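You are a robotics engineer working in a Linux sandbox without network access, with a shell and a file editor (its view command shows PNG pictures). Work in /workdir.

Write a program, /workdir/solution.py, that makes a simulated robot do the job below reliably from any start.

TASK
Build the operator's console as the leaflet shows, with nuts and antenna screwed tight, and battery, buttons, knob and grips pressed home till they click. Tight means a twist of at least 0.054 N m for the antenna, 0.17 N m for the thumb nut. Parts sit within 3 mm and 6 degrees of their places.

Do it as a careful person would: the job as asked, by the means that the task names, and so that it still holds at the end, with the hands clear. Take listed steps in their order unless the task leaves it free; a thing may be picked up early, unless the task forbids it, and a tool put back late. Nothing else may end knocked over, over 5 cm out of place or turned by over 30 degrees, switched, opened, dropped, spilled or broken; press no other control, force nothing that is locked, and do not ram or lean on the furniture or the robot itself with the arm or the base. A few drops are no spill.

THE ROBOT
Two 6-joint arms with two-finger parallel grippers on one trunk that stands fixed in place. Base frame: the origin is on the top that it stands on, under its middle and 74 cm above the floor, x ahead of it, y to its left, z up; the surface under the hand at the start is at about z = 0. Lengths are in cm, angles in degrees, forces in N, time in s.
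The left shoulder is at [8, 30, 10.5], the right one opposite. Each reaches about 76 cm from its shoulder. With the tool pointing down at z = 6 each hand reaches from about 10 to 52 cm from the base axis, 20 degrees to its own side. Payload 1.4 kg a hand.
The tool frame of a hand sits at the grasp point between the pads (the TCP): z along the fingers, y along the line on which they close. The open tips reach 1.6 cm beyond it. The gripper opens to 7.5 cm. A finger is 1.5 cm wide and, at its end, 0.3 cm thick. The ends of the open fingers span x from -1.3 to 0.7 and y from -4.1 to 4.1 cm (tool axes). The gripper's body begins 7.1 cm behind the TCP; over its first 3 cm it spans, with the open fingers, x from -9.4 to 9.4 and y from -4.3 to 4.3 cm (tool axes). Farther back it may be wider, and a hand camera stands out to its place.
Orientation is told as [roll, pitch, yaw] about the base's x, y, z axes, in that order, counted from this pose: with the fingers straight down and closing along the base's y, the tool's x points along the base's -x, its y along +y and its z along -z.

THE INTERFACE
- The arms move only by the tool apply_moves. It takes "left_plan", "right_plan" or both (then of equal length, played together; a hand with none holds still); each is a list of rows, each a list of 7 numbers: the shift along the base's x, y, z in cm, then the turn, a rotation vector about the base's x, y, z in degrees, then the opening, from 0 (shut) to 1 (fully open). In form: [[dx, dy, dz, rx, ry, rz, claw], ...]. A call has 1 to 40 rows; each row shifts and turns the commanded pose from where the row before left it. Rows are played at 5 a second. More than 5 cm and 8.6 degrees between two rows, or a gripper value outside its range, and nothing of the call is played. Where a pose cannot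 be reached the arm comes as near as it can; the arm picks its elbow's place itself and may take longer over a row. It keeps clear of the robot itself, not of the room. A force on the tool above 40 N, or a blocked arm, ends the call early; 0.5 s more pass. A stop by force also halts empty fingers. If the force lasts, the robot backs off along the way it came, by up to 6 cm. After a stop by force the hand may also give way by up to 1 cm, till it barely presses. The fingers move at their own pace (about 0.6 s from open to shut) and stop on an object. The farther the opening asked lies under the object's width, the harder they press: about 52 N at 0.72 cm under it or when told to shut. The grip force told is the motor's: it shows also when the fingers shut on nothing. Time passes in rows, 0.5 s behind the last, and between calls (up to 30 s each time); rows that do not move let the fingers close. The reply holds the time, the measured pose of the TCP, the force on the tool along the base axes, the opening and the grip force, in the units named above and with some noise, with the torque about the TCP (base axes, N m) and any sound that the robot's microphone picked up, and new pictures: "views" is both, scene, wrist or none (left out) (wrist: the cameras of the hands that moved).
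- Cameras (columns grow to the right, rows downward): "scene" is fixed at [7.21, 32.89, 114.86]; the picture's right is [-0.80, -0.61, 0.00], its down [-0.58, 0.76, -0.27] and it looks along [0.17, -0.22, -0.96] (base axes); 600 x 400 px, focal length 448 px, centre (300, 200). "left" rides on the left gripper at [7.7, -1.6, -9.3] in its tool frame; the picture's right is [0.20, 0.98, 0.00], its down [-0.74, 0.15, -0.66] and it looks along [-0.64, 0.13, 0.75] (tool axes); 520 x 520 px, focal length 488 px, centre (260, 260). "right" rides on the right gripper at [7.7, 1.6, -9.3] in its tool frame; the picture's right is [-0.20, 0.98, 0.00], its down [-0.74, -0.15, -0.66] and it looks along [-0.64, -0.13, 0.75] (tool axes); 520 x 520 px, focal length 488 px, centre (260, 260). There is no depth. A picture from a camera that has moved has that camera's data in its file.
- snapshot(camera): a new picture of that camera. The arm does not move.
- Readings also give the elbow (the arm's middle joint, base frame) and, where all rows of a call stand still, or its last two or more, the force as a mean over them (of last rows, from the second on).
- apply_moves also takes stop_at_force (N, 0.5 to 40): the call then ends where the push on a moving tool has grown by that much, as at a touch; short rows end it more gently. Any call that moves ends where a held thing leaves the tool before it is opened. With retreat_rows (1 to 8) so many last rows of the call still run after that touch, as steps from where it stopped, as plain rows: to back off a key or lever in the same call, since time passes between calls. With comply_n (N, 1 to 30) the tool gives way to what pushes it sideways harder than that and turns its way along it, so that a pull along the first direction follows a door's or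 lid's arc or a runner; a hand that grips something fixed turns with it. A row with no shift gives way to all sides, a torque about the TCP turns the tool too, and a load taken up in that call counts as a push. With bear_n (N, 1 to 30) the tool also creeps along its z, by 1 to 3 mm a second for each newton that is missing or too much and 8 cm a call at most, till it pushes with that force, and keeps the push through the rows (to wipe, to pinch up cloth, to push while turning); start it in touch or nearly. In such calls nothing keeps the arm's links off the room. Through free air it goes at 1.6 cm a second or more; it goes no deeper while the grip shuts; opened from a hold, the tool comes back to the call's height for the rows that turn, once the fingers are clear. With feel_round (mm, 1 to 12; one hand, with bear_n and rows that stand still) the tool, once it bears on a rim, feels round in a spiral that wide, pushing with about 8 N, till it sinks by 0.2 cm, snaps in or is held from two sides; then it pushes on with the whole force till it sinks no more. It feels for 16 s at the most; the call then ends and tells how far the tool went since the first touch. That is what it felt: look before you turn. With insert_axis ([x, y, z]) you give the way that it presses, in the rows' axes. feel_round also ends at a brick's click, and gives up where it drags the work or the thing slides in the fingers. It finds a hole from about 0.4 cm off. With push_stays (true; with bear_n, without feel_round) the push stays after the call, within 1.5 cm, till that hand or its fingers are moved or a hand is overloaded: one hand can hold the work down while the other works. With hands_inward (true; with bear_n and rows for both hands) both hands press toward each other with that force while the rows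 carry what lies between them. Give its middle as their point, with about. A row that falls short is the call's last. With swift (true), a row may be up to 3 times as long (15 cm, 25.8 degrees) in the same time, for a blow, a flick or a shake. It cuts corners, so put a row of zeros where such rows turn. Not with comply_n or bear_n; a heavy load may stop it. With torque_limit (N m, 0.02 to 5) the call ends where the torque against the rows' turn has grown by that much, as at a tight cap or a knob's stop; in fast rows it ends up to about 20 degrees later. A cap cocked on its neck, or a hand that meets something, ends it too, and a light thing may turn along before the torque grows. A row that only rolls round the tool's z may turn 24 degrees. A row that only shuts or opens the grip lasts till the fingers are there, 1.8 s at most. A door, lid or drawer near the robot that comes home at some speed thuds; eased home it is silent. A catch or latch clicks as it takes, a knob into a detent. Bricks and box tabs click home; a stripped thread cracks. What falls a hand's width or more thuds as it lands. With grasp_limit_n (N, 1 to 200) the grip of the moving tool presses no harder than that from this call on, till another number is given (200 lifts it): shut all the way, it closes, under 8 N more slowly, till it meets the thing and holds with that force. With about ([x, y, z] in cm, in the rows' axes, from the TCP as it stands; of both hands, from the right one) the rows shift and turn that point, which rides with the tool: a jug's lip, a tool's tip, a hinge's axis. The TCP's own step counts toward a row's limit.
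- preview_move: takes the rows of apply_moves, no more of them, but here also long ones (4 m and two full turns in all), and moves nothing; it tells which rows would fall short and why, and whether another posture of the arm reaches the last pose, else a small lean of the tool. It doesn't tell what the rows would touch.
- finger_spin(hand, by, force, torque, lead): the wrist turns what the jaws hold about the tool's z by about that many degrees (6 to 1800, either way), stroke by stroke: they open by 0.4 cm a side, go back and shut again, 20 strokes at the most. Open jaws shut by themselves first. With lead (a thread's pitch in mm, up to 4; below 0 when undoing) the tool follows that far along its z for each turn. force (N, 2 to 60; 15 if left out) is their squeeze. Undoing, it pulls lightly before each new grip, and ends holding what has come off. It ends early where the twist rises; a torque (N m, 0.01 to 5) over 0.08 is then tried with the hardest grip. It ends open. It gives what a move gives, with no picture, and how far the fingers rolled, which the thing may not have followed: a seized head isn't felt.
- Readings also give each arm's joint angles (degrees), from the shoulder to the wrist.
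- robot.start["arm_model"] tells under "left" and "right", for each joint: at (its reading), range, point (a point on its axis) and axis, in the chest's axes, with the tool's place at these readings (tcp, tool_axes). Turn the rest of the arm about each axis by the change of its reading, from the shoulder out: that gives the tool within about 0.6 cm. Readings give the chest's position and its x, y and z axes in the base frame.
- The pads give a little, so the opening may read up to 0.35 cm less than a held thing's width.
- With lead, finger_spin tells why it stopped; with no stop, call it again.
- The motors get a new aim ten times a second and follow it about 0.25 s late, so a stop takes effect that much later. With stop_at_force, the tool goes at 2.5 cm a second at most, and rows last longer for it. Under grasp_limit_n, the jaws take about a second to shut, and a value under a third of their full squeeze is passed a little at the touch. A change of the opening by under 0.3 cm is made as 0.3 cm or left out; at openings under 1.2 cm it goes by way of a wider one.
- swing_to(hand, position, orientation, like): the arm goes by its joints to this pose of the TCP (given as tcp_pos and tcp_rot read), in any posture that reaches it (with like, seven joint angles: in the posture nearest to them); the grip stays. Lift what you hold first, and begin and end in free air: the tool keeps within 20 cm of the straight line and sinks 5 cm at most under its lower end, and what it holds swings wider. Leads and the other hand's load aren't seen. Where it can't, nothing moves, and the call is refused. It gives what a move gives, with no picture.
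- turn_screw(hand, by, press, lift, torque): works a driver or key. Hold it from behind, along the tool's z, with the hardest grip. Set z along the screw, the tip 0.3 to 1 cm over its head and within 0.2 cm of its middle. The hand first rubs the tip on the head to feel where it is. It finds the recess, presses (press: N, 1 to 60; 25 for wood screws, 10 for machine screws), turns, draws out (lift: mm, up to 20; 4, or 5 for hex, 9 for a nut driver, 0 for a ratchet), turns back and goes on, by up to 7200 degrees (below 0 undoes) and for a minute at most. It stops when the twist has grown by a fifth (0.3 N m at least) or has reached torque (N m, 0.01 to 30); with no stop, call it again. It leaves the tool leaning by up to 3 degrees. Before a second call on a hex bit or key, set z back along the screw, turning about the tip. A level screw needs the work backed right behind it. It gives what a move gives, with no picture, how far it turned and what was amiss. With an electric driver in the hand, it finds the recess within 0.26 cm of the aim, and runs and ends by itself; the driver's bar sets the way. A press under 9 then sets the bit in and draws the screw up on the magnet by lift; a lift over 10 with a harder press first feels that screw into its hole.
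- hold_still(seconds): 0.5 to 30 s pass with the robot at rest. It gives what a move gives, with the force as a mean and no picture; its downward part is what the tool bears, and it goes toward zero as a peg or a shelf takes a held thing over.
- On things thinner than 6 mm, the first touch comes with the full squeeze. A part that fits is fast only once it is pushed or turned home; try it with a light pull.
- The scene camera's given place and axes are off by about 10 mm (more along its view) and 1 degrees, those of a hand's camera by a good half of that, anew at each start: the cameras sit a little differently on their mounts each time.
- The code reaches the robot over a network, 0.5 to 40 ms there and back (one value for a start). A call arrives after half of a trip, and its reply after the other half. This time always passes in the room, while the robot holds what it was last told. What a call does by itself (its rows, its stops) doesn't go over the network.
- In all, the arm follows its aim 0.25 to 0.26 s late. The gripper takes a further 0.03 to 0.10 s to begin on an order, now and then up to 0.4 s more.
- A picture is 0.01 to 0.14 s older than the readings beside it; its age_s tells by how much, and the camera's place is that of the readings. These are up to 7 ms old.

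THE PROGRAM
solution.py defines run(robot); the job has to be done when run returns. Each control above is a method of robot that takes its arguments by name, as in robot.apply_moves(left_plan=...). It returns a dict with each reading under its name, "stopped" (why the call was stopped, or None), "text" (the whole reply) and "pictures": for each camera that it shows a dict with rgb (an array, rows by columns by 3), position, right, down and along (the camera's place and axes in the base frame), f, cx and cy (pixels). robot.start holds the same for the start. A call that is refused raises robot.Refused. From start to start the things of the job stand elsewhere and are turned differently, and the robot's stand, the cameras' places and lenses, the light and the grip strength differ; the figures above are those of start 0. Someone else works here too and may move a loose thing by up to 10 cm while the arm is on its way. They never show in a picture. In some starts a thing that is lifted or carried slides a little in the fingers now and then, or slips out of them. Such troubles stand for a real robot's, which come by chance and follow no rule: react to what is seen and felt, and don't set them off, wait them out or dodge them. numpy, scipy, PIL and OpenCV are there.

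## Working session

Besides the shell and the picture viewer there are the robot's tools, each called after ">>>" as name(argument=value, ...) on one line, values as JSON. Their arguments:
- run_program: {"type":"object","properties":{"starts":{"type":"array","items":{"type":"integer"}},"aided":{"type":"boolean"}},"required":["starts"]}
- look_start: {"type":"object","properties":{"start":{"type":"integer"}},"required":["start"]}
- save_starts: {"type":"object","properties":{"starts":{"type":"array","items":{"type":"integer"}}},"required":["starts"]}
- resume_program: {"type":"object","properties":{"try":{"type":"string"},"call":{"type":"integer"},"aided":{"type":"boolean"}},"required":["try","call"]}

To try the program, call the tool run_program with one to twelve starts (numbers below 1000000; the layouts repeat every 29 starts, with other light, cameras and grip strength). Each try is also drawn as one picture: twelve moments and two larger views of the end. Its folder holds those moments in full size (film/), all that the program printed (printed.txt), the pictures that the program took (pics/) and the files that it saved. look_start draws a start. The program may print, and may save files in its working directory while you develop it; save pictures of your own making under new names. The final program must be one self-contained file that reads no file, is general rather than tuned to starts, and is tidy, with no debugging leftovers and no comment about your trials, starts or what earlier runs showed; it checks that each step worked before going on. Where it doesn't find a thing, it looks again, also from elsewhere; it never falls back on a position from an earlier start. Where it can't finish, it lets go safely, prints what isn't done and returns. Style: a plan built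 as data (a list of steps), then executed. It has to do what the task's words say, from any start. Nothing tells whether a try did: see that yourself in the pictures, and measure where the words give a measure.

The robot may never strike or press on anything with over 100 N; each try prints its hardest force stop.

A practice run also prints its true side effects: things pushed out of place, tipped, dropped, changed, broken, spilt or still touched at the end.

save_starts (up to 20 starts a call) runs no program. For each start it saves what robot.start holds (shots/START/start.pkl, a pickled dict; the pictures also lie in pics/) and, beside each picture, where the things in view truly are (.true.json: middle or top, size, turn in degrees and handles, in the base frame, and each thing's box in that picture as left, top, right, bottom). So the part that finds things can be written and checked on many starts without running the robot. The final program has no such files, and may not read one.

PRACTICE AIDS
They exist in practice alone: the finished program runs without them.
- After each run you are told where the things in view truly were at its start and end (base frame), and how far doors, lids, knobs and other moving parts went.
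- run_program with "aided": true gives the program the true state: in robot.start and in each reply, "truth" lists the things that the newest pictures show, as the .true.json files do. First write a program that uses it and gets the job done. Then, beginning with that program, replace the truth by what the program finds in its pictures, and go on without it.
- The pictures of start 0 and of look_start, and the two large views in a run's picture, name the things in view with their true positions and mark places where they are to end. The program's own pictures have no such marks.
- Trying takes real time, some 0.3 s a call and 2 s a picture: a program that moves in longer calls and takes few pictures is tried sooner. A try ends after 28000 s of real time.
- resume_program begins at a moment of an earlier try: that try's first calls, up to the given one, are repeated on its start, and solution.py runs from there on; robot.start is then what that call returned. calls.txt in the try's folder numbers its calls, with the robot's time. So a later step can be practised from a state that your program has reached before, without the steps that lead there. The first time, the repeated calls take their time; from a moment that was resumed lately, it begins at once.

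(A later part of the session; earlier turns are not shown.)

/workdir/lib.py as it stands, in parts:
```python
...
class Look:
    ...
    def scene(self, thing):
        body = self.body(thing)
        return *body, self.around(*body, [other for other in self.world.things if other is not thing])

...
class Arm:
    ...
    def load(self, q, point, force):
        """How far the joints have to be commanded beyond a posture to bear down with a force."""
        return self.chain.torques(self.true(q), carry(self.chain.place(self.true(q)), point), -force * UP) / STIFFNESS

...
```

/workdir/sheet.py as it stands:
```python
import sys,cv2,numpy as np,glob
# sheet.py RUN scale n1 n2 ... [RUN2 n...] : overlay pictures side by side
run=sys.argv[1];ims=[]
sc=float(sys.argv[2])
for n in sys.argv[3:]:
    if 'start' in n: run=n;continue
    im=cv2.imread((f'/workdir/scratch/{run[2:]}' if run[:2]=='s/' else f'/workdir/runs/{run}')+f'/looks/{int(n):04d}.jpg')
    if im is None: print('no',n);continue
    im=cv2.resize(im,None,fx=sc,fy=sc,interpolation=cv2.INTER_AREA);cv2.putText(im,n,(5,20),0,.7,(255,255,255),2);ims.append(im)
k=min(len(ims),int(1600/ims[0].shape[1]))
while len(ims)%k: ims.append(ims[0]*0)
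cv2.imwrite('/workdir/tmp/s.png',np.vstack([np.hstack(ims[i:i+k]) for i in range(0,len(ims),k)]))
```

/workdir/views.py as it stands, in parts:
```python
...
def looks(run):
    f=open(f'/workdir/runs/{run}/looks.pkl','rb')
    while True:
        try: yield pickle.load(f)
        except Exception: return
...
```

View /workdir/tmp/s.png

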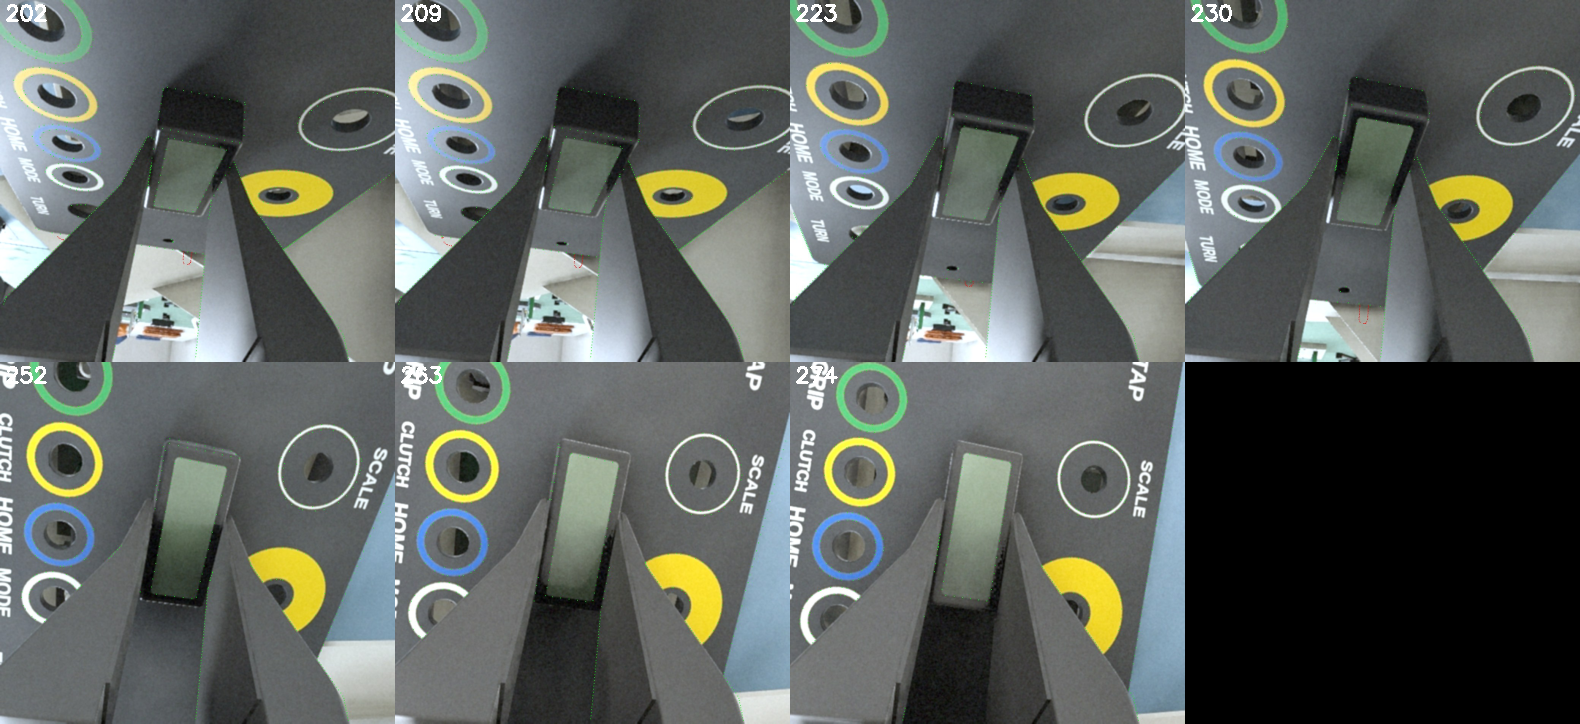

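```bash
cd /workdir; for r in 036_start18 037_start18; do grep -B3 "DONE joy" runs/$r/notes.txt | grep "TRUTH\|GAUGE" | cut -c1-170; done; cat tr.py | head -20; python tr.py 037_start18 'joy|panel|case' 192 202 219 220 223 230 | cut -c1-420; python sheet.py 037_start18 0.5 192 191 190
```

```text
[43 105s] GAUGE joystick module edges 0.80 like 0.63 surprise 3.40 share 0.99 [ 0.08  0.02 -0.25 -0.22  0.7  -0.79]
[43 105s] TRUTH joystick module [27.5 26.   4.3] -91.00 tilt 0 foot [0.7, 7.9]
[69 146s] GAUGE joystick module edges 0.79 like 0.51 surprise 1.85 share 0.98 [-0.03  0.05 -0.23 -0.94 -0.22 -0.49]
[69 146s] TRUTH joystick module [27.5 10.   4.3] 0.00 tilt 0 foot [0.7, 7.9]
[69 146s] TRUTH joystick module [27.5 26.   4.3] -91.00 tilt 0 foot [0.7, 7.9]
[62 147s] GAUGE joystick module edges 0.80 like 0.64 surprise 3.17 share 0.98 [ 0.1   0.05 -0.24 -0.21  0.73 -0.39]
[62 147s] TRUTH joystick module [27.5 26.   4.3] -90.00 tilt 0 foot [0.7, 7.9]
[82 180s] GAUGE joystick module edges 0.80 like 0.50 surprise 2.34 share 0.98 [ 0.02  0.04 -0.2  -1.06 -0.28 -0.69]
[82 180s] TRUTH joystick module [27.5 10.   4.3] -1.00 tilt 0 foot [0.7, 7.9]
[82 180s] TRUTH joystick module [27.5 26.   4.3] -90.00 tilt 0 foot [0.7, 7.9]
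# tr.py RUN pattern call... : truth at calls
import sys,pickle,re
run=sys.argv[1];pat=sys.argv[2];calls=list(map(int,sys.argv[3:]))
f=open(f'/workdir/runs/{run}/log.pkl','rb');n=int(open(f'/workdir/runs/{run}/notes.txt').read(12)[1:].split()[0])
while True:
    try: name,k,r=pickle.load(f)
    except EOFError: break
    if n in calls:
        print(n,name,'; '.join(f"{t['name'][:9]} {t['centre']} y{t.get('yaw')} t{t.get('tilt')} {t['foot_top_z']}" for t in r.get('truth') or [] if re.search(pat,t['name'])),[r.get(s+'_force') for s in ('left','right')] if 'force' in pat else '')
    n+=1
    if n>max(calls): break
192 apply_moves face pane [56.3, 53.7, 1.0] y8.0 t0 [0.0, 1.9]; joystick  [27.5, 10.0, 4.3] y-1.0 t0 [0.7, 7.9]; joystick  [27.5, 26.0, 4.3] y-90.0 t0 [0.7, 7.9] 
202 apply_moves face pane [31.2, 18.3, 11.1] y-90.0 t1 [9.8, 12.3]; joystick  [27.5, 10.0, 4.3] y-1.0 t0 [0.7, 7.9]; joystick  [27.5, 26.0, 4.3] y-90.0 t0 [0.7, 7.9] 
219 snapshot face pane [31.4, 17.9, 10.2] y-90.0 t3 [8.5, 11.9]; joystick  [27.4, 10.0, 4.3] y0.0 t0 [0.7, 7.9]; joystick  [27.5, 26.0, 4.3] y-90.0 t0 [0.7, 7.9] 
220 apply_moves face pane [31.3, 17.7, 8.6] y-90.0 t7 [5.9, 11.2]; joystick  [27.4, 9.9, 4.3] y0.0 t0 [0.7, 7.9]; joystick  [27.5, 26.0, 4.3] y-90.0 t0 [0.7, 7.9] 
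223 snapshot face pane [31.2, 17.6, 8.4] y-89.0 t10 [5.2, 11.5]; joystick  [27.4, 9.9, 4.3] y0.0 t0 [0.7, 7.9]; joystick  [27.5, 26.0, 4.3] y-90.0 t0 [0.7, 7.9] 
230 snapshot face pane [31.3, 17.4, 8.4] y-90.0 t10 [5.2, 11.5]; joystick  [27.4, 10.0, 4.3] y0.0 t0 [0.7, 7.9]; joystick  [27.5, 25.9, 4.3] y-90.0 t0 [0.7, 7.9] 
no 190[ WARN:0@0.015] global loadsave.cpp:275 findDecoder imread_('/workdir/runs/037_start18/looks/0190.jpg'): can't open/read file: check file path/integrity
```

```bash
cd /workdir; ls runs/037_start18/film runs/036_start18/film | tr '\n' ' '; python - <<'E'
import pickle
f=open('runs/037_start18/log.pkl','rb')
for n in range(231):
    nm,k,r=pickle.load(f)
    if n>=219: print(n,nm,len(k.get('left_plan',[])),r.get('left_tcp_pos'),r.get('left_tcp_rot'),r.get('left_force'),r.get('left_torque'))
print([t for t in r['truth'] if 'panel' in t['name'] or 'board' in t['name']])
E
```

```text
runs/036_start18/film: 00_0s.png 01_43s.png 02_71s.png 03_105s.png 04_132s.png 05_192s.png 06_243s.png 07_336s.png 08_420s.png 09_583s.png 10_686s.png 11_767s.png  runs/037_start18/film: 00_0s.png 01_41s.png 02_92s.png 03_132s.png 04_187s.png 05_262s.png 06_405s.png 07_563s.png 08_696s.png 09_819s.png 10_1012s.png 11_1126s.png 219 snapshot 0 None None None None
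220 apply_moves 9 [31.21, 17.75, 9.93] [-0.9, -26.1, -88.3] [-0.2, 1.3, 1.9] [-0.41, 0.44, 0.03]
221 apply_moves 6 [31.02, 17.74, 9.74] [2.7, -26.5, -89.0] [0.2, 2.7, 15.3] [0.0, 0.75, -0.21]
222 apply_moves 6 [31.05, 17.7, 9.67] [2.2, -26.5, -88.7] [-2.2, 4.2, 16.9] [0.05, 0.72, -0.18]
223 snapshot 0 None None None None
224 apply_moves 8 [31.04, 17.32, 9.77] [3.0, -19.4, -88.8] [1.5, 1.7, 14.7] [-0.37, 0.87, -0.22]
225 apply_moves 6 [31.1, 17.31, 9.65] [2.4, -19.1, -88.5] [-1.1, 3.0, 17.5] [-0.15, 0.85, -0.22]
226 apply_moves 5 [31.09, 17.35, 9.69] [2.4, -19.0, -88.7] [-1.2, 1.1, 11.5] [-0.32, 0.66, 0.15]
227 apply_moves 5 [31.11, 17.36, 9.76] [2.5, -19.0, -88.8] [0.6, 0.1, 7.9] [-0.29, 0.58, 0.17]
228 apply_moves 5 [31.11, 17.36, 9.79] [2.5, -19.0, -88.9] [0.5, -0.5, 4.8] [-0.37, 0.47, 0.12]
229 apply_moves 5 [31.16, 17.41, 9.81] [2.7, -19.0, -89.4] [-0.5, -0.8, 3.6] [-0.41, 0.51, 0.13]
230 snapshot 0 None None None None
[{'name': 'circuit board', 'centre': [31.5, 18.0, 3.3], 'size': [10.4, 12.2, 4.1], 'yaw': -90.0, 'tilt': 0, 'foot_top_z': [1.2, 5.3]}, {'name': 'face panel', 'centre': [31.3, 17.4, 8.4], 'size': [25.0, 15.0, 1.9], 'yaw': -90.0, 'tilt': 10, 'foot_top_z': [5.2, 11.5]}]
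```

View /workdir/runs/037_start18/film/06_405s.png

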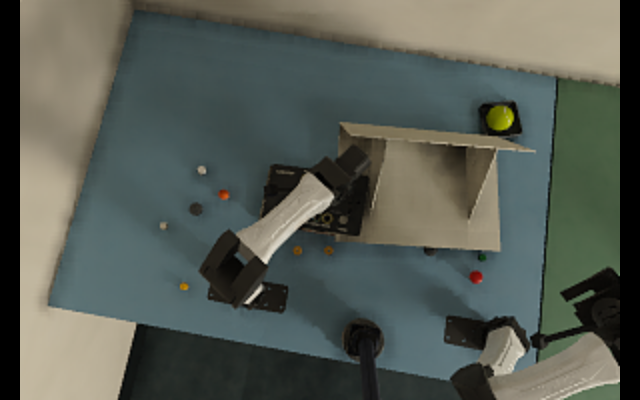

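```bash
cd /workdir; python - <<'E'
import cv2,numpy as np
ims=[cv2.imread(f'runs/{r}/film/{n}.png')[:,20:620] for r,n in [('037_start18','00_0s'),('037_start18','05_262s'),('036_start18','06_243s'),('036_start18','07_336s')]]
L=[cv2.resize(cv2.imread(f'runs/037_start18/looks/{n:04d}.jpg'),(400,366),interpolation=cv2.INTER_AREA) for n in (191,192,193)]
cv2.imwrite('tmp/s.png',np.vstack([np.hstack(ims[:2]),np.hstack(ims[2:]),np.hstack(L)]))
E
grep "^\[19[1-9] \|^\[20[12] " runs/037_start18/notes.txt | grep "leaflet\|LOOK\|late" | cut -c1-160; grep "FOUND leaf" runs/037_start18/notes.txt; python tr.py 037_start18 leaf 5 6 7 192 | cut -c1-200
```

```text
[191 323s]     late [ 0.   -0.19 -0.19 -0.1   0.    0.  ] way [ 0 -1 -1  1  0  0]
[191 323s]  blob 13114 [65.84 23.08] [('leaflet', '0.39 0.84 0.04'), ('stop button', '0.24 0.49 0.45'), ('yellow button', '0.06 0.34 1.00')]
[191 323s]  blob 1692 [61.93 51.47] [('leaflet', '0.32 1.02 0.01'), ('white button', '0.19 0.49 0.56'), ('dust boot', '0.14 0.35 0.98')]
[191 323s] LOOK left [30.95 18.85 10.13] seen ['case', 'battery', 'radio module', 'joystick module']
[192 328s]     late [ 0.06 -0.07  0.06 -0.27  0.38 -0.07] way [-1 -1  1  1 -1 -1]
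[192 328s] LOOK left [30.8  19.36 12.64] seen ['case', 'circuit board', 'joystick module', 'radio module', 'blue button', 'antenna']
[193 332s]     late [-0.22  0.17  0.06 -1.48 -0.79 -0.17] way [-1  1 -1 -1  1  1]
[193 332s] LOOK left [54.84 55.89  8.85] seen ['face panel']
[194 335s]     late [ 0.    0.33  0.44  0.53 -0.1  -0.  ] way [ 1 -1  1 -1 -1 -1]
[195 335s] LOOK left [54.59 55.24  2.46] seen ['face panel']
[196 337s]     late [ 0.    0.   -0.   -0.01 -0.02  0.  ] way [ 0  0  0 -1 -1  0]
[197 339s]     late [ 0.    0.   -0.   -0.43  0.    0.  ] way [ 0  0  0 -1  0  0]
[198 339s] LOOK left [54.72 55.16  2.23] seen ['face panel']
[199 340s]     late [ 0.  0. -0.  0.  0.  0.] way [0 1 0 0 0 0]
[199 340s] LOOK left [54.76 55.16  2.19] seen ['face panel']
[201 341s] LOOK left [54.83 55.15  2.19] seen ['face panel']
[202 346s]     late [ 0.24  0.02  0.08 -0.48  0.15 -0.22] way [ 1 -1  1  1 -1 -1]
[202 346s] LOOK left [30.76 19.35 12.45] seen []
[7 22s]  FOUND leaflet [ 55.86  25.52 -90.87] False
[479 902s]  FOUND leaflet [ 30.89 -20.15 -81.89] False
5 apply_moves  
6 apply_moves  
7 apply_moves  
192 apply_moves  
```

View /workdir/tmp/s.png

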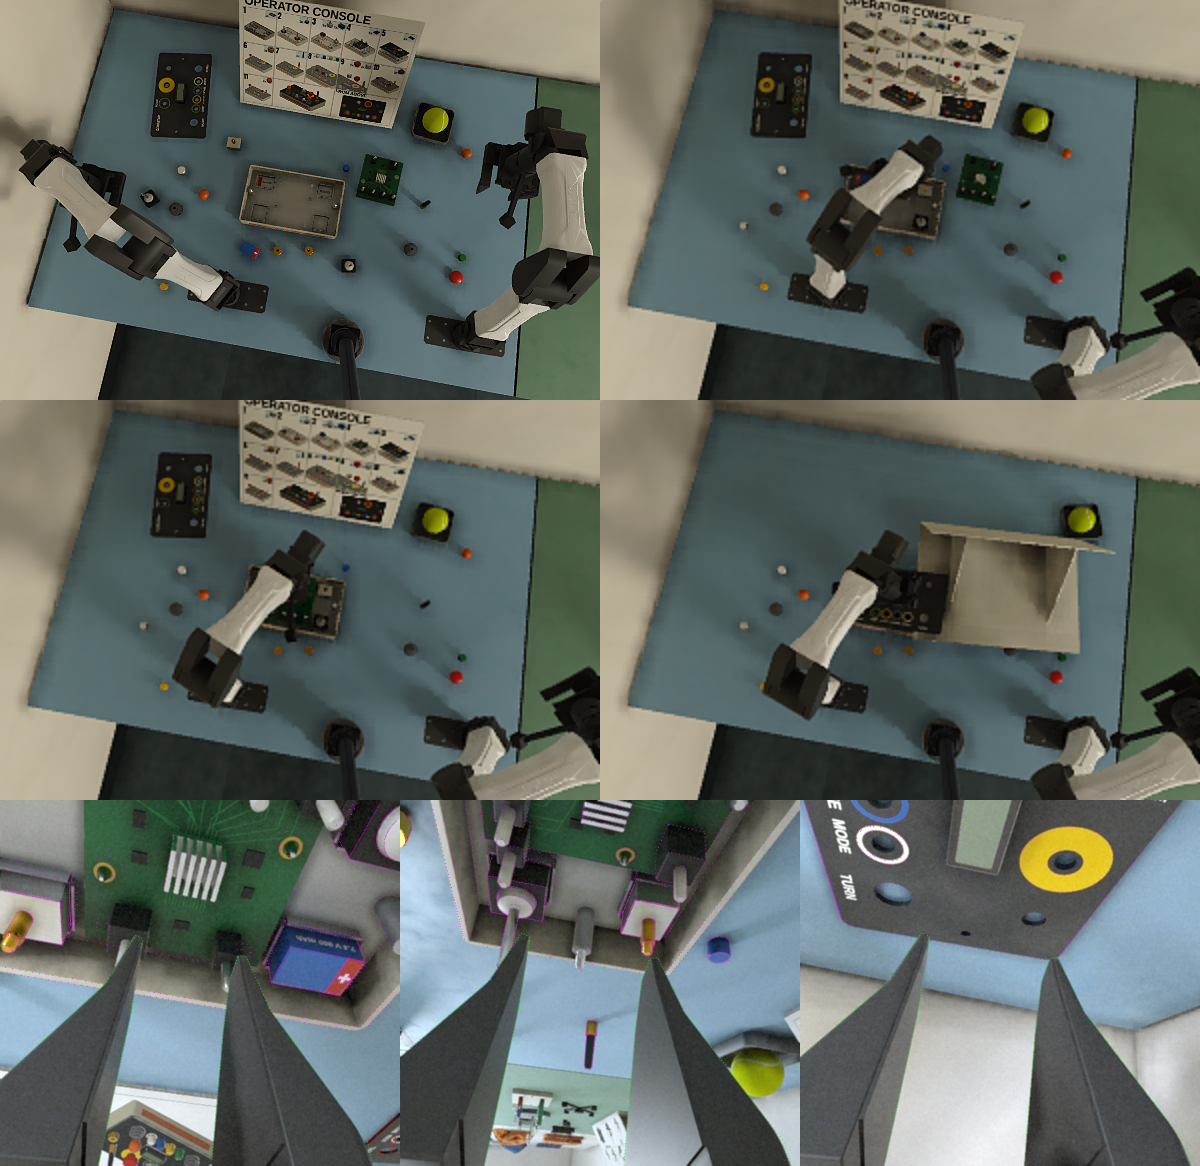

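```bash
cd /workdir; grep "track leaflet" runs/037_start18/notes.txt | cut -c1-140 | awk 'NR<4 || NR>=0' | tail -8; cat > t70.py <<'E'
import pickle,glob,sys,numpy as np
for f in sorted(glob.glob('runs/03[67]_*/looks.pkl')):
    g=open(f,'rb');prev=set();out=[];pos={}
    while True:
        try: d=pickle.load(g)
        except Exception: break
        now={t[0] for t in d['things'] if t[0] in('leaflet','ball in its dish')}
        for t in d['things']:
            if t[0]=='leaflet': pos[d['call']]=np.r_[t[1][:2,3],np.degrees(np.arctan2(t[1][1,0],t[1][0,0]))]
        out+=[f"-{n[:4]}@{d['call']}" for n in prev-now]+[f"+{n[:4]}@{d['call']}" for n in now-prev];prev=now
    p=np.array(list(pos.values()))
    print(f[5:16],' '.join(out),'| leaflet first',p[0].round(),'min',p.min(0).round(),'max',p.max(0).round(),'last',p[-1].round())
E
python t70.py
```

```text
[495 956s]   track leaflet 0.00 edges 0.68 like 0.58 surprise 10.29 share 0.07 bare 0.53 [0.02 1.64 0.84] True
[496 960s]   track leaflet 0.00 edges 1.01 like 0.67 surprise 0.54 share 0.34 bare 0.07 [0.   0.24 0.07] True
[497 962s]   track leaflet 0.00 edges 0.18 like 0.41 surprise 12.40 share 0.40 bare 0.37 [ 0.78 -1.11 -1.14] False
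[497 962s]   track leaflet 0.70 edges 0.18 like 0.42 surprise 13.20 share 0.40 bare 0.37 [ 2.43 -0.71 -1.18] False
[498 965s]   track leaflet 0.00 edges 0.34 like 0.48 surprise 24.62 share 0.23 bare 0.44 [ 1.86 -1.2   0.39] False
[498 965s]   track leaflet 0.70 edges 0.35 like 0.51 surprise 16.45 share 0.23 bare 0.44 [ 2.01 -1.24  0.05] False
[499 974s]   track leaflet 0.00 edges 0.13 like 0.10 surprise 7.19 share 0.09 bare 0.84 [-1.15  0.7   0.59] False
[499 974s]   track leaflet 0.70 edges 0.13 like 0.12 surprise 6.77 share 0.09 bare 0.84 [-2.11  0.96  0.24] False
036_start0/ +ball@1 +leaf@7 -leaf@12 +leaf@18 | leaflet first [ 56.  24. -91.] min [ 56.   7. -91.] max [ 57.  24. -88.] last [ 57.   7. -88.]
036_start1/ +leaf@13 +ball@130 | leaflet first [ 55.  -7. -86.] min [ 54.  -9. -87.] max [ 55.  -7. -86.] last [ 54.  -9. -87.]
036_start11 +ball@1 +leaf@523 -leaf@527 +leaf@532 | leaflet first [ 51.  21. -93.] min [ 51.   2. -93.] max [ 51.  21. -91.] last [ 51.   2. -91.]
036_start16 +leaf@7 -leaf@12 +ball@18 | leaflet first [ 59.  27. -90.] min [ 59.  27. -90.] max [ 59.  27. -90.] last [ 59.  27. -90.]
036_start18 +leaf@7 -leaf@12 | leaflet first [ 56.  26. -90.] min [ 56.  26. -90.] max [ 56.  26. -90.] last [ 56.  26. -90.]
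036_start19 +leaf@13 +ball@19 | leaflet first [ 58.  -6. -90.] min [ 58.  -6. -91.] max [ 58.  -6. -88.] last [ 58.  -6. -88.]Traceback (most recent call last):
  File "/workdir/t70.py", line 12, in <module>
    print(f[5:16],' '.join(out),'| leaflet first',p[0].round(),'min',p.min(0).round(),'max',p.max(0).round(),'last',p[-1].round())
                                                  ~^^^
IndexError: index 0 is out of bounds for axis 0 with size 0
```

```bash
cd /workdir; sed -i 's/p=np.array(list(pos.values()))/p=np.array(list(pos.values()) or [[0,0,0]])/' t70.py; python t70.py | tail -19 | cut -c1-170; grep "^\[\(6\|7\|8\|12\|18\) " runs/037_start18/notes.txt | grep "leaflet" | cut -c1-170; python sheet.py 037_start18 0.38 6 7 12 18
```

```text
036_start19 +leaf@13 +ball@19 | leaflet first [ 58.  -6. -90.] min [ 58.  -6. -91.] max [ 58.  -6. -88.] last [ 58.  -6. -88.]
036_start22  | leaflet first [0 0 0] min [0 0 0] max [0 0 0] last [0 0 0]
036_start25 +leaf@17 +ball@673 | leaflet first [ 57.   2. -91.] min [ 57.   2. -92.] max [ 58.   2. -89.] last [ 57.   2. -90.]
036_start26 +ball@1 +leaf@6 | leaflet first [ 56.   1. -89.] min [ 51.  -6. -97.] max [ 60.   1. -85.] last [ 60.   1. -85.]
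036_start27 +ball@1 | leaflet first [0 0 0] min [0 0 0] max [0 0 0] last [0 0 0]
036_start3/ +leaf@14 +ball@19 | leaflet first [ 56. -22. -91.] min [ 56. -22. -92.] max [ 56. -22. -91.] last [ 56. -22. -91.]
036_start7/ +leaf@14 +ball@20 | leaflet first [ 57.  -6. -91.] min [ 57. -27. -91.] max [ 57.  -6. -89.] last [ 57. -26. -90.]
037_start1/ +leaf@13 +ball@600 | leaflet first [ 54.  -7. -87.] min [ 54. -10. -87.] max [ 55.  -7. -85.] last [ 55. -10. -85.]
037_start18 +leaf@7 -leaf@12 +leaf@479 -leaf@499 | leaflet first [ 56.  25. -91.] min [ 31. -18. -92.] max [ 56.  26. -82.] last [ 31. -18. -83.]
037_start2/ +leaf@16 -leaf@21 +ball@21 | leaflet first [ 54. -24. -90.] min [ 54. -24. -90.] max [ 54. -24. -90.] last [ 54. -24. -90.]
037_start20 +leaf@7 -leaf@12 +ball@18 | leaflet first [ 58.  27. -90.] min [ 57.  27. -90.] max [ 58.  27. -90.] last [ 58.  27. -90.]
037_start21 +ball@22 +leaf@49 | leaflet first [ 55.  -3. -88.] min [ 55.  -3. -88.] max [ 55.  -3. -88.] last [ 55.  -3. -88.]
037_start22  | leaflet first [0 0 0] min [0 0 0] max [0 0 0] last [0 0 0]
037_start24 +ball@1 +leaf@7 -leaf@12 | leaflet first [ 57.  26. -91.] min [ 57.  26. -91.] max [ 57.  26. -91.] last [ 57.  26. -91.]
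037_start25 +ball@18 +leaf@106 -leaf@118 | leaflet first [ 39.   0. -92.] min [ 39.   0. -92.] max [ 39.   0. -92.] last [ 39.   0. -92.]
037_start26 +ball@1 +leaf@6 | leaflet first [ 56.   1. -88.] min [ 55.   0. -90.] max [ 56.   1. -88.] last [ 56.   1. -89.]
037_start28 +ball@1 +leaf@7 | leaflet first [ 54.  24. -91.] min [ 54.  23. -92.] max [ 55.  25. -88.] last [ 55.  24. -88.]
037_start4/ +ball@18 | leaflet first [0 0 0] min [0 0 0] max [0 0 0] last [0 0 0]
037_start5/ +ball@1 +leaf@7 | leaflet first [ 55.  24. -85.] min [ 55.  22. -86.] max [ 56.  24. -83.] last [ 56.  22. -83.]
[6 19s]  blob 41508 [59.65  6.63] [('leaflet', '0.28 0.68 0.11'), ('face panel', '0.18 0.45 0.30'), ('face panel', '0.11 0.27 0.29')]
[7 22s]  blob 33245 [61.17 24.14] [('leaflet', '0.48 0.78 0.10'), ('face panel', '0.11 0.57 0.32'), ('face panel', '0.10 0.52 0.32')]
[7 22s]  FOUND leaflet [ 55.86  25.52 -90.87] False
[7 22s]   track leaflet 0.00 edges 0.80 like 0.59 surprise 0.33 share 0.10 bare 0.00 [ 0.09  0.   -0.02] True
[7 22s] LOOK left [46.04 28.4  21.46] seen ['case', 'leaflet', 'radio module']
[12 38s]   track leaflet 0.00 edges 0.49 like 0.24 surprise 2.92 share 0.10 bare 0.75 [ 0.42 -0.03 -0.03] False
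[12 38s]   track leaflet 0.70 edges 0.48 like 0.24 surprise 2.80 share 0.10 bare 0.75 [ 0.39 -0.04 -0.02] False
[18 61s]  blob 19473 [62.8   1.35] [('leaflet', '0.15 0.54 0.11'), ('face panel', '0.05 0.34 0.37'), ('ball grip', '0.04 0.32 1.00')]
```

View /workdir/tmp/s.png

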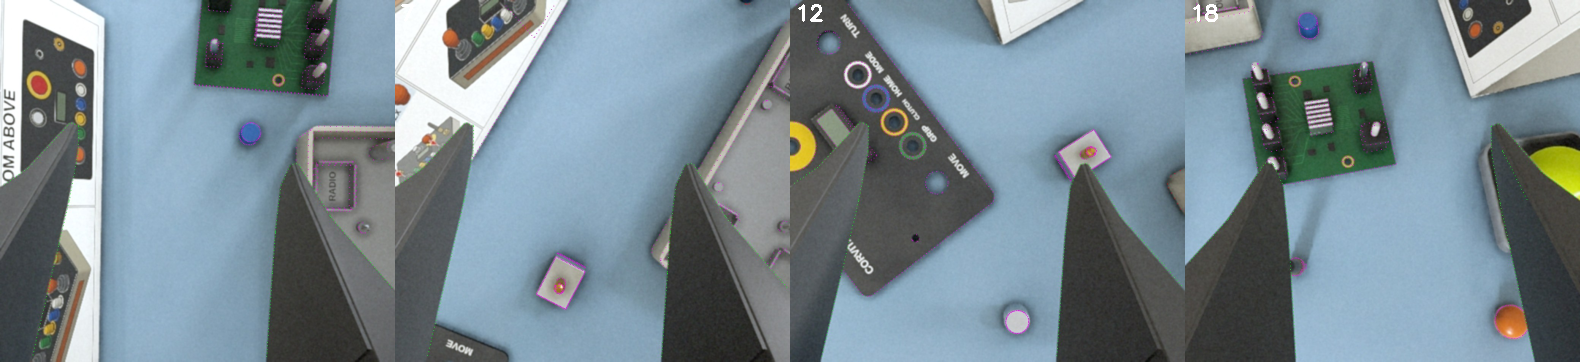

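```bash
cd /workdir; ls shots | tr '\n' ' '; ls shots/1/pics; python - <<'E'
import cv2,numpy as np,glob
ims=[]
for s in range(30):
    f=glob.glob(f'shots/{s%29}/pics/*scene.png')[0];im=cv2.resize(cv2.imread(f),(300,200),interpolation=cv2.INTER_AREA);cv2.putText(im,str(s),(3,15),0,.55,(0,255,255),2);ims.append(im)
cv2.imwrite('tmp/s.png',np.vstack([np.hstack(ims[i:i+5]) for i in range(0,30,5)]))
E
```

```text
0 1 10 11 12 13 14 15 16 17 18 19 2 20 21 22 23 24 25 26 27 28 3 4 5 6 7 8 9 000_left.json
000_left.png
000_left.true.json
000_right.json
000_right.png
000_right.true.json
000_scene.json
000_scene.png
000_scene.true.json
```

View /workdir/tmp/s.png

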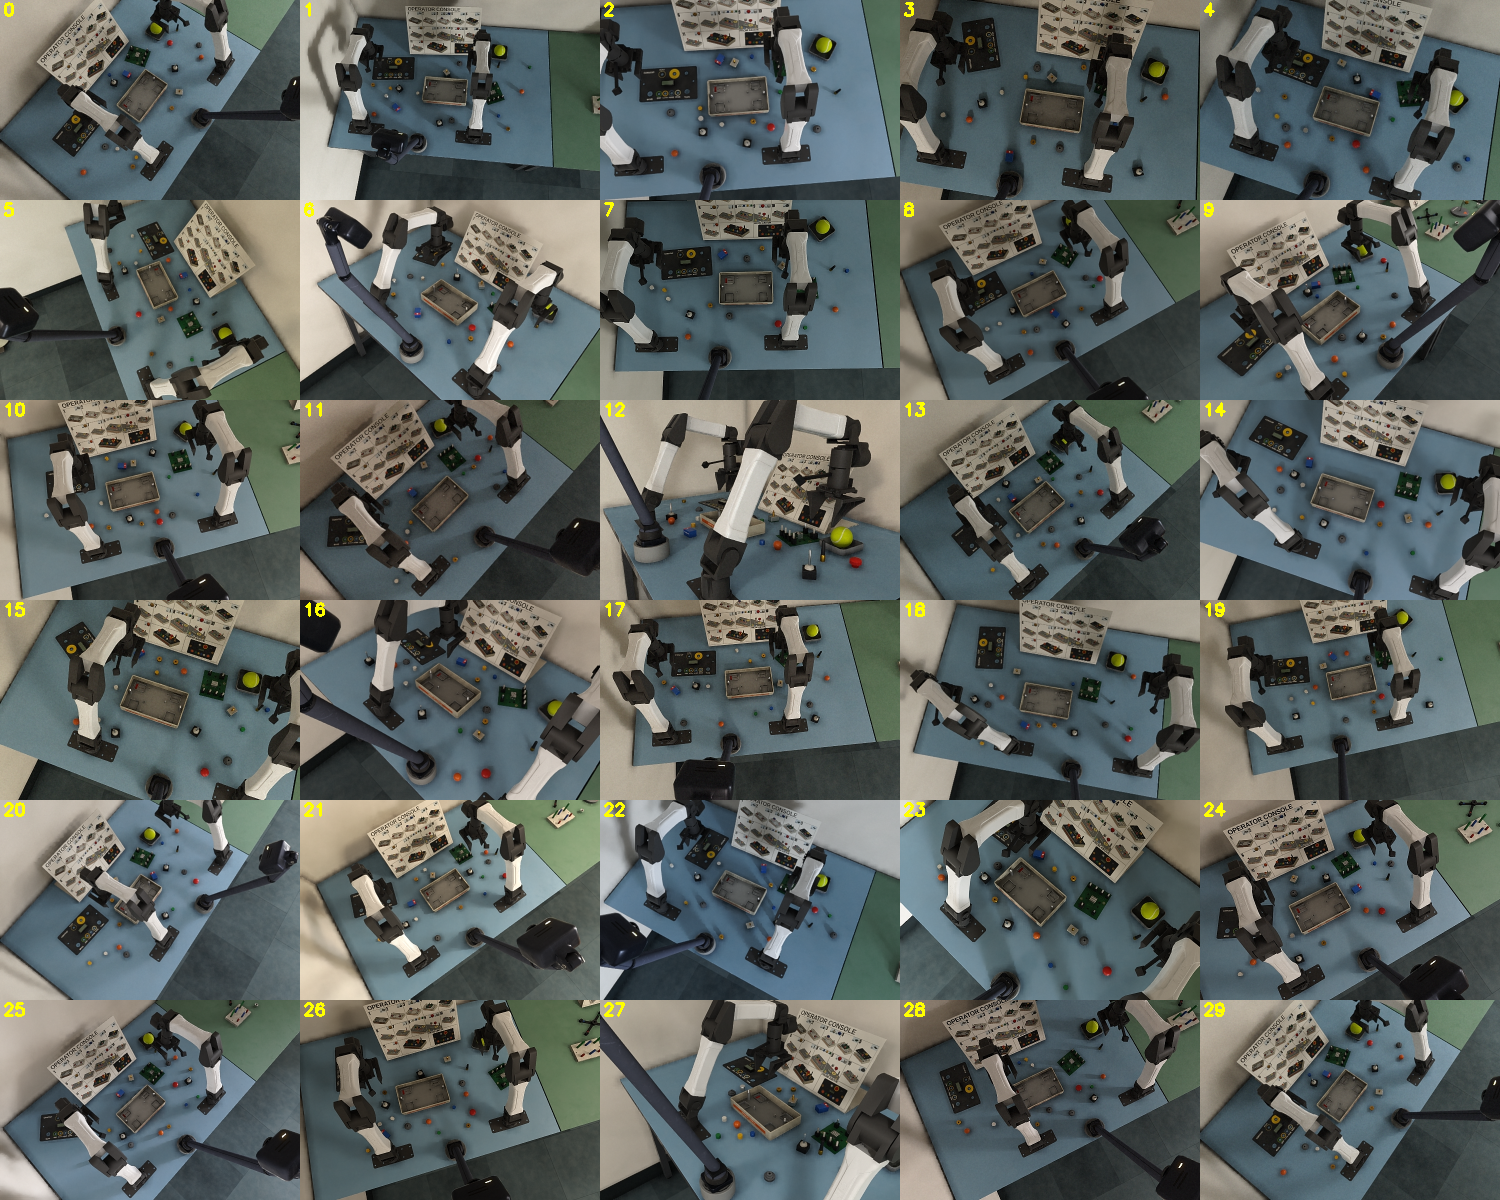

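```bash
cd /workdir; grep "^\[5[67][0-9] " runs/037_start25/notes.txt | grep "antenna\|dish\|home\|settle\|late" | head -32 | cut -c1-170; python tr.py 037_start25 'anten|tennis|dish' 560 567 569 570 573; python sheet.py 037_start25 0.38 560 567 568 574
```

```text
[560 974s]     late [ 0.16  0.   -0.57 -0.24 -0.62 -0.17] way [-1  1  1 -1  1  1]
[560 974s]   track antenna 0.00 edges 0.83 like 0.44 surprise 14.25 share 0.96 bare 0.01 [-0.16 -0.06 -0.27] True
[560 974s]   track ball in its dish 0.00 edges 0.76 like 0.73 surprise 0.57 share 0.86 bare 0.00 [-0.   -0.01 -0.33] True
[560 974s] LOOK right [ 50.74 -31.38   8.86] seen ['antenna', 'ball in its dish']
[560 974s]   home 9.54 over 6.63 tilt 8.45
[561 976s]     late [-0.    0.33  0.12  0.43 -0.   -0.06] way [ 1  1  1 -1  1  1]
[562 976s]   track antenna 0.00 edges 0.77 like 0.29 surprise 3.04 share 1.00 bare 0.00 [-0.14  0.03 -0.07] True
[562 976s]   track ball in its dish 0.00 edges 0.78 like 0.69 surprise 11.45 share 0.46 bare 0.00 [-0.56 -0.04 -0.26] True
[562 976s] LOOK right [ 50.83 -31.47   3.02] seen ['antenna', 'ball in its dish']
[562 976s]   home 1.88 over 0.79 tilt 0.44
[563 978s]     late [-0.   -0.    0.    0.35  0.05 -0.  ] way [ 0  0  0 -1 -1  0]
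[564 980s]     late [-0.   -0.    0.    0.58  0.   -0.  ] way [ 0  0  0 -1  0  0]
[565 981s]     late [ 0.    0.   -0.   -0.39  0.    0.  ] way [ 0  0  0 -1  0  0]
[566 983s]     late [ 0.    0.    0.   -0.06  0.07  0.  ] way [0 0 0 1 1 0]
[567 983s]   track antenna 0.00 edges 0.77 like 0.32 surprise 1.26 share 1.00 bare 0.00 [-0.09  0.03  0.01] True
[567 983s]   track ball in its dish 0.00 edges 0.82 like 0.69 surprise 11.90 share 0.51 bare 0.00 [-0.43 -0.04 -0.28] True
[567 983s] LOOK right [ 50.95 -31.32   3.04] seen ['antenna', 'ball in its dish']
[567 983s]   home 0.26 over 0.82 tilt 0.21
[568 985s]     late [ 0.    0.13 -0.    0.   -0.   -0.  ] way [0 1 0 0 0 0]
[568 985s]    settle 0.03
[568 985s]   track antenna 0.00 edges 0.75 like 0.24 surprise 1.68 share 1.00 bare 0.00 [-0.07 -0.01 -0.03] True
[568 985s]   track ball in its dish 0.00 edges 0.83 like 0.68 surprise 11.44 share 0.47 bare 0.00 [ 0.06 -0.11 -0.25] True
[568 985s] LOOK right [ 50.79 -31.32   2.3 ] seen ['antenna', 'ball in its dish']
[570 986s]   track antenna 0.15 edges 0.19 like 0.07 surprise 9.71 share 0.85 bare 0.01 [-0.02  0.66  0.02] False
[570 986s] TROUBLE the fingers have not taken the antenna properly
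[573 990s]     late [0.   0.23 0.   0.15 0.   0.  ] way [ 0 -1 -1  1  0  0]
[573 990s]   track antenna 0.00 edges 0.80 like 0.44 surprise 8.79 share 0.96 bare 0.08 [0.09 0.21 0.08] True
[573 990s]   track ball in its dish 0.00 edges 0.70 like 0.73 surprise 0.74 share 0.77 bare 0.01 [ 0.19 -0.24 -0.31] True
[573 990s] LOOK right [ 50.72 -31.47   8.52] seen ['antenna', 'ball in its dish']
[573 990s] PLAN antenna inf left [ 51.41 -31.39] lean [-0. -0.] None 1.80
[574 996s]     late [ 0.01 -0.11 -0.14 -0.24  0.68  0.17] way [-1  1 -1  1 -1  1]
[574 996s]   track antenna 0.00 edges 0.89 like 0.56 surprise 1.78 share 1.00 bare 0.12 [0.06 0.04 0.02] True
560 apply_moves antenna [51.8, -30.1, 3.1] y-106.0 t0 [0.0, 6.2] 
567 snapshot antenna [51.8, -30.1, 3.1] y-106.0 t0 [0.0, 6.2] 
569 apply_moves antenna [51.8, -30.3, 3.2] y-105.0 t8 [0.0, 6.3] 
570 snapshot antenna [51.8, -30.3, 3.2] y-105.0 t8 [0.0, 6.3] 
573 apply_moves antenna [51.9, -29.9, 3.1] y-105.0 t0 [0.0, 6.2] 
```

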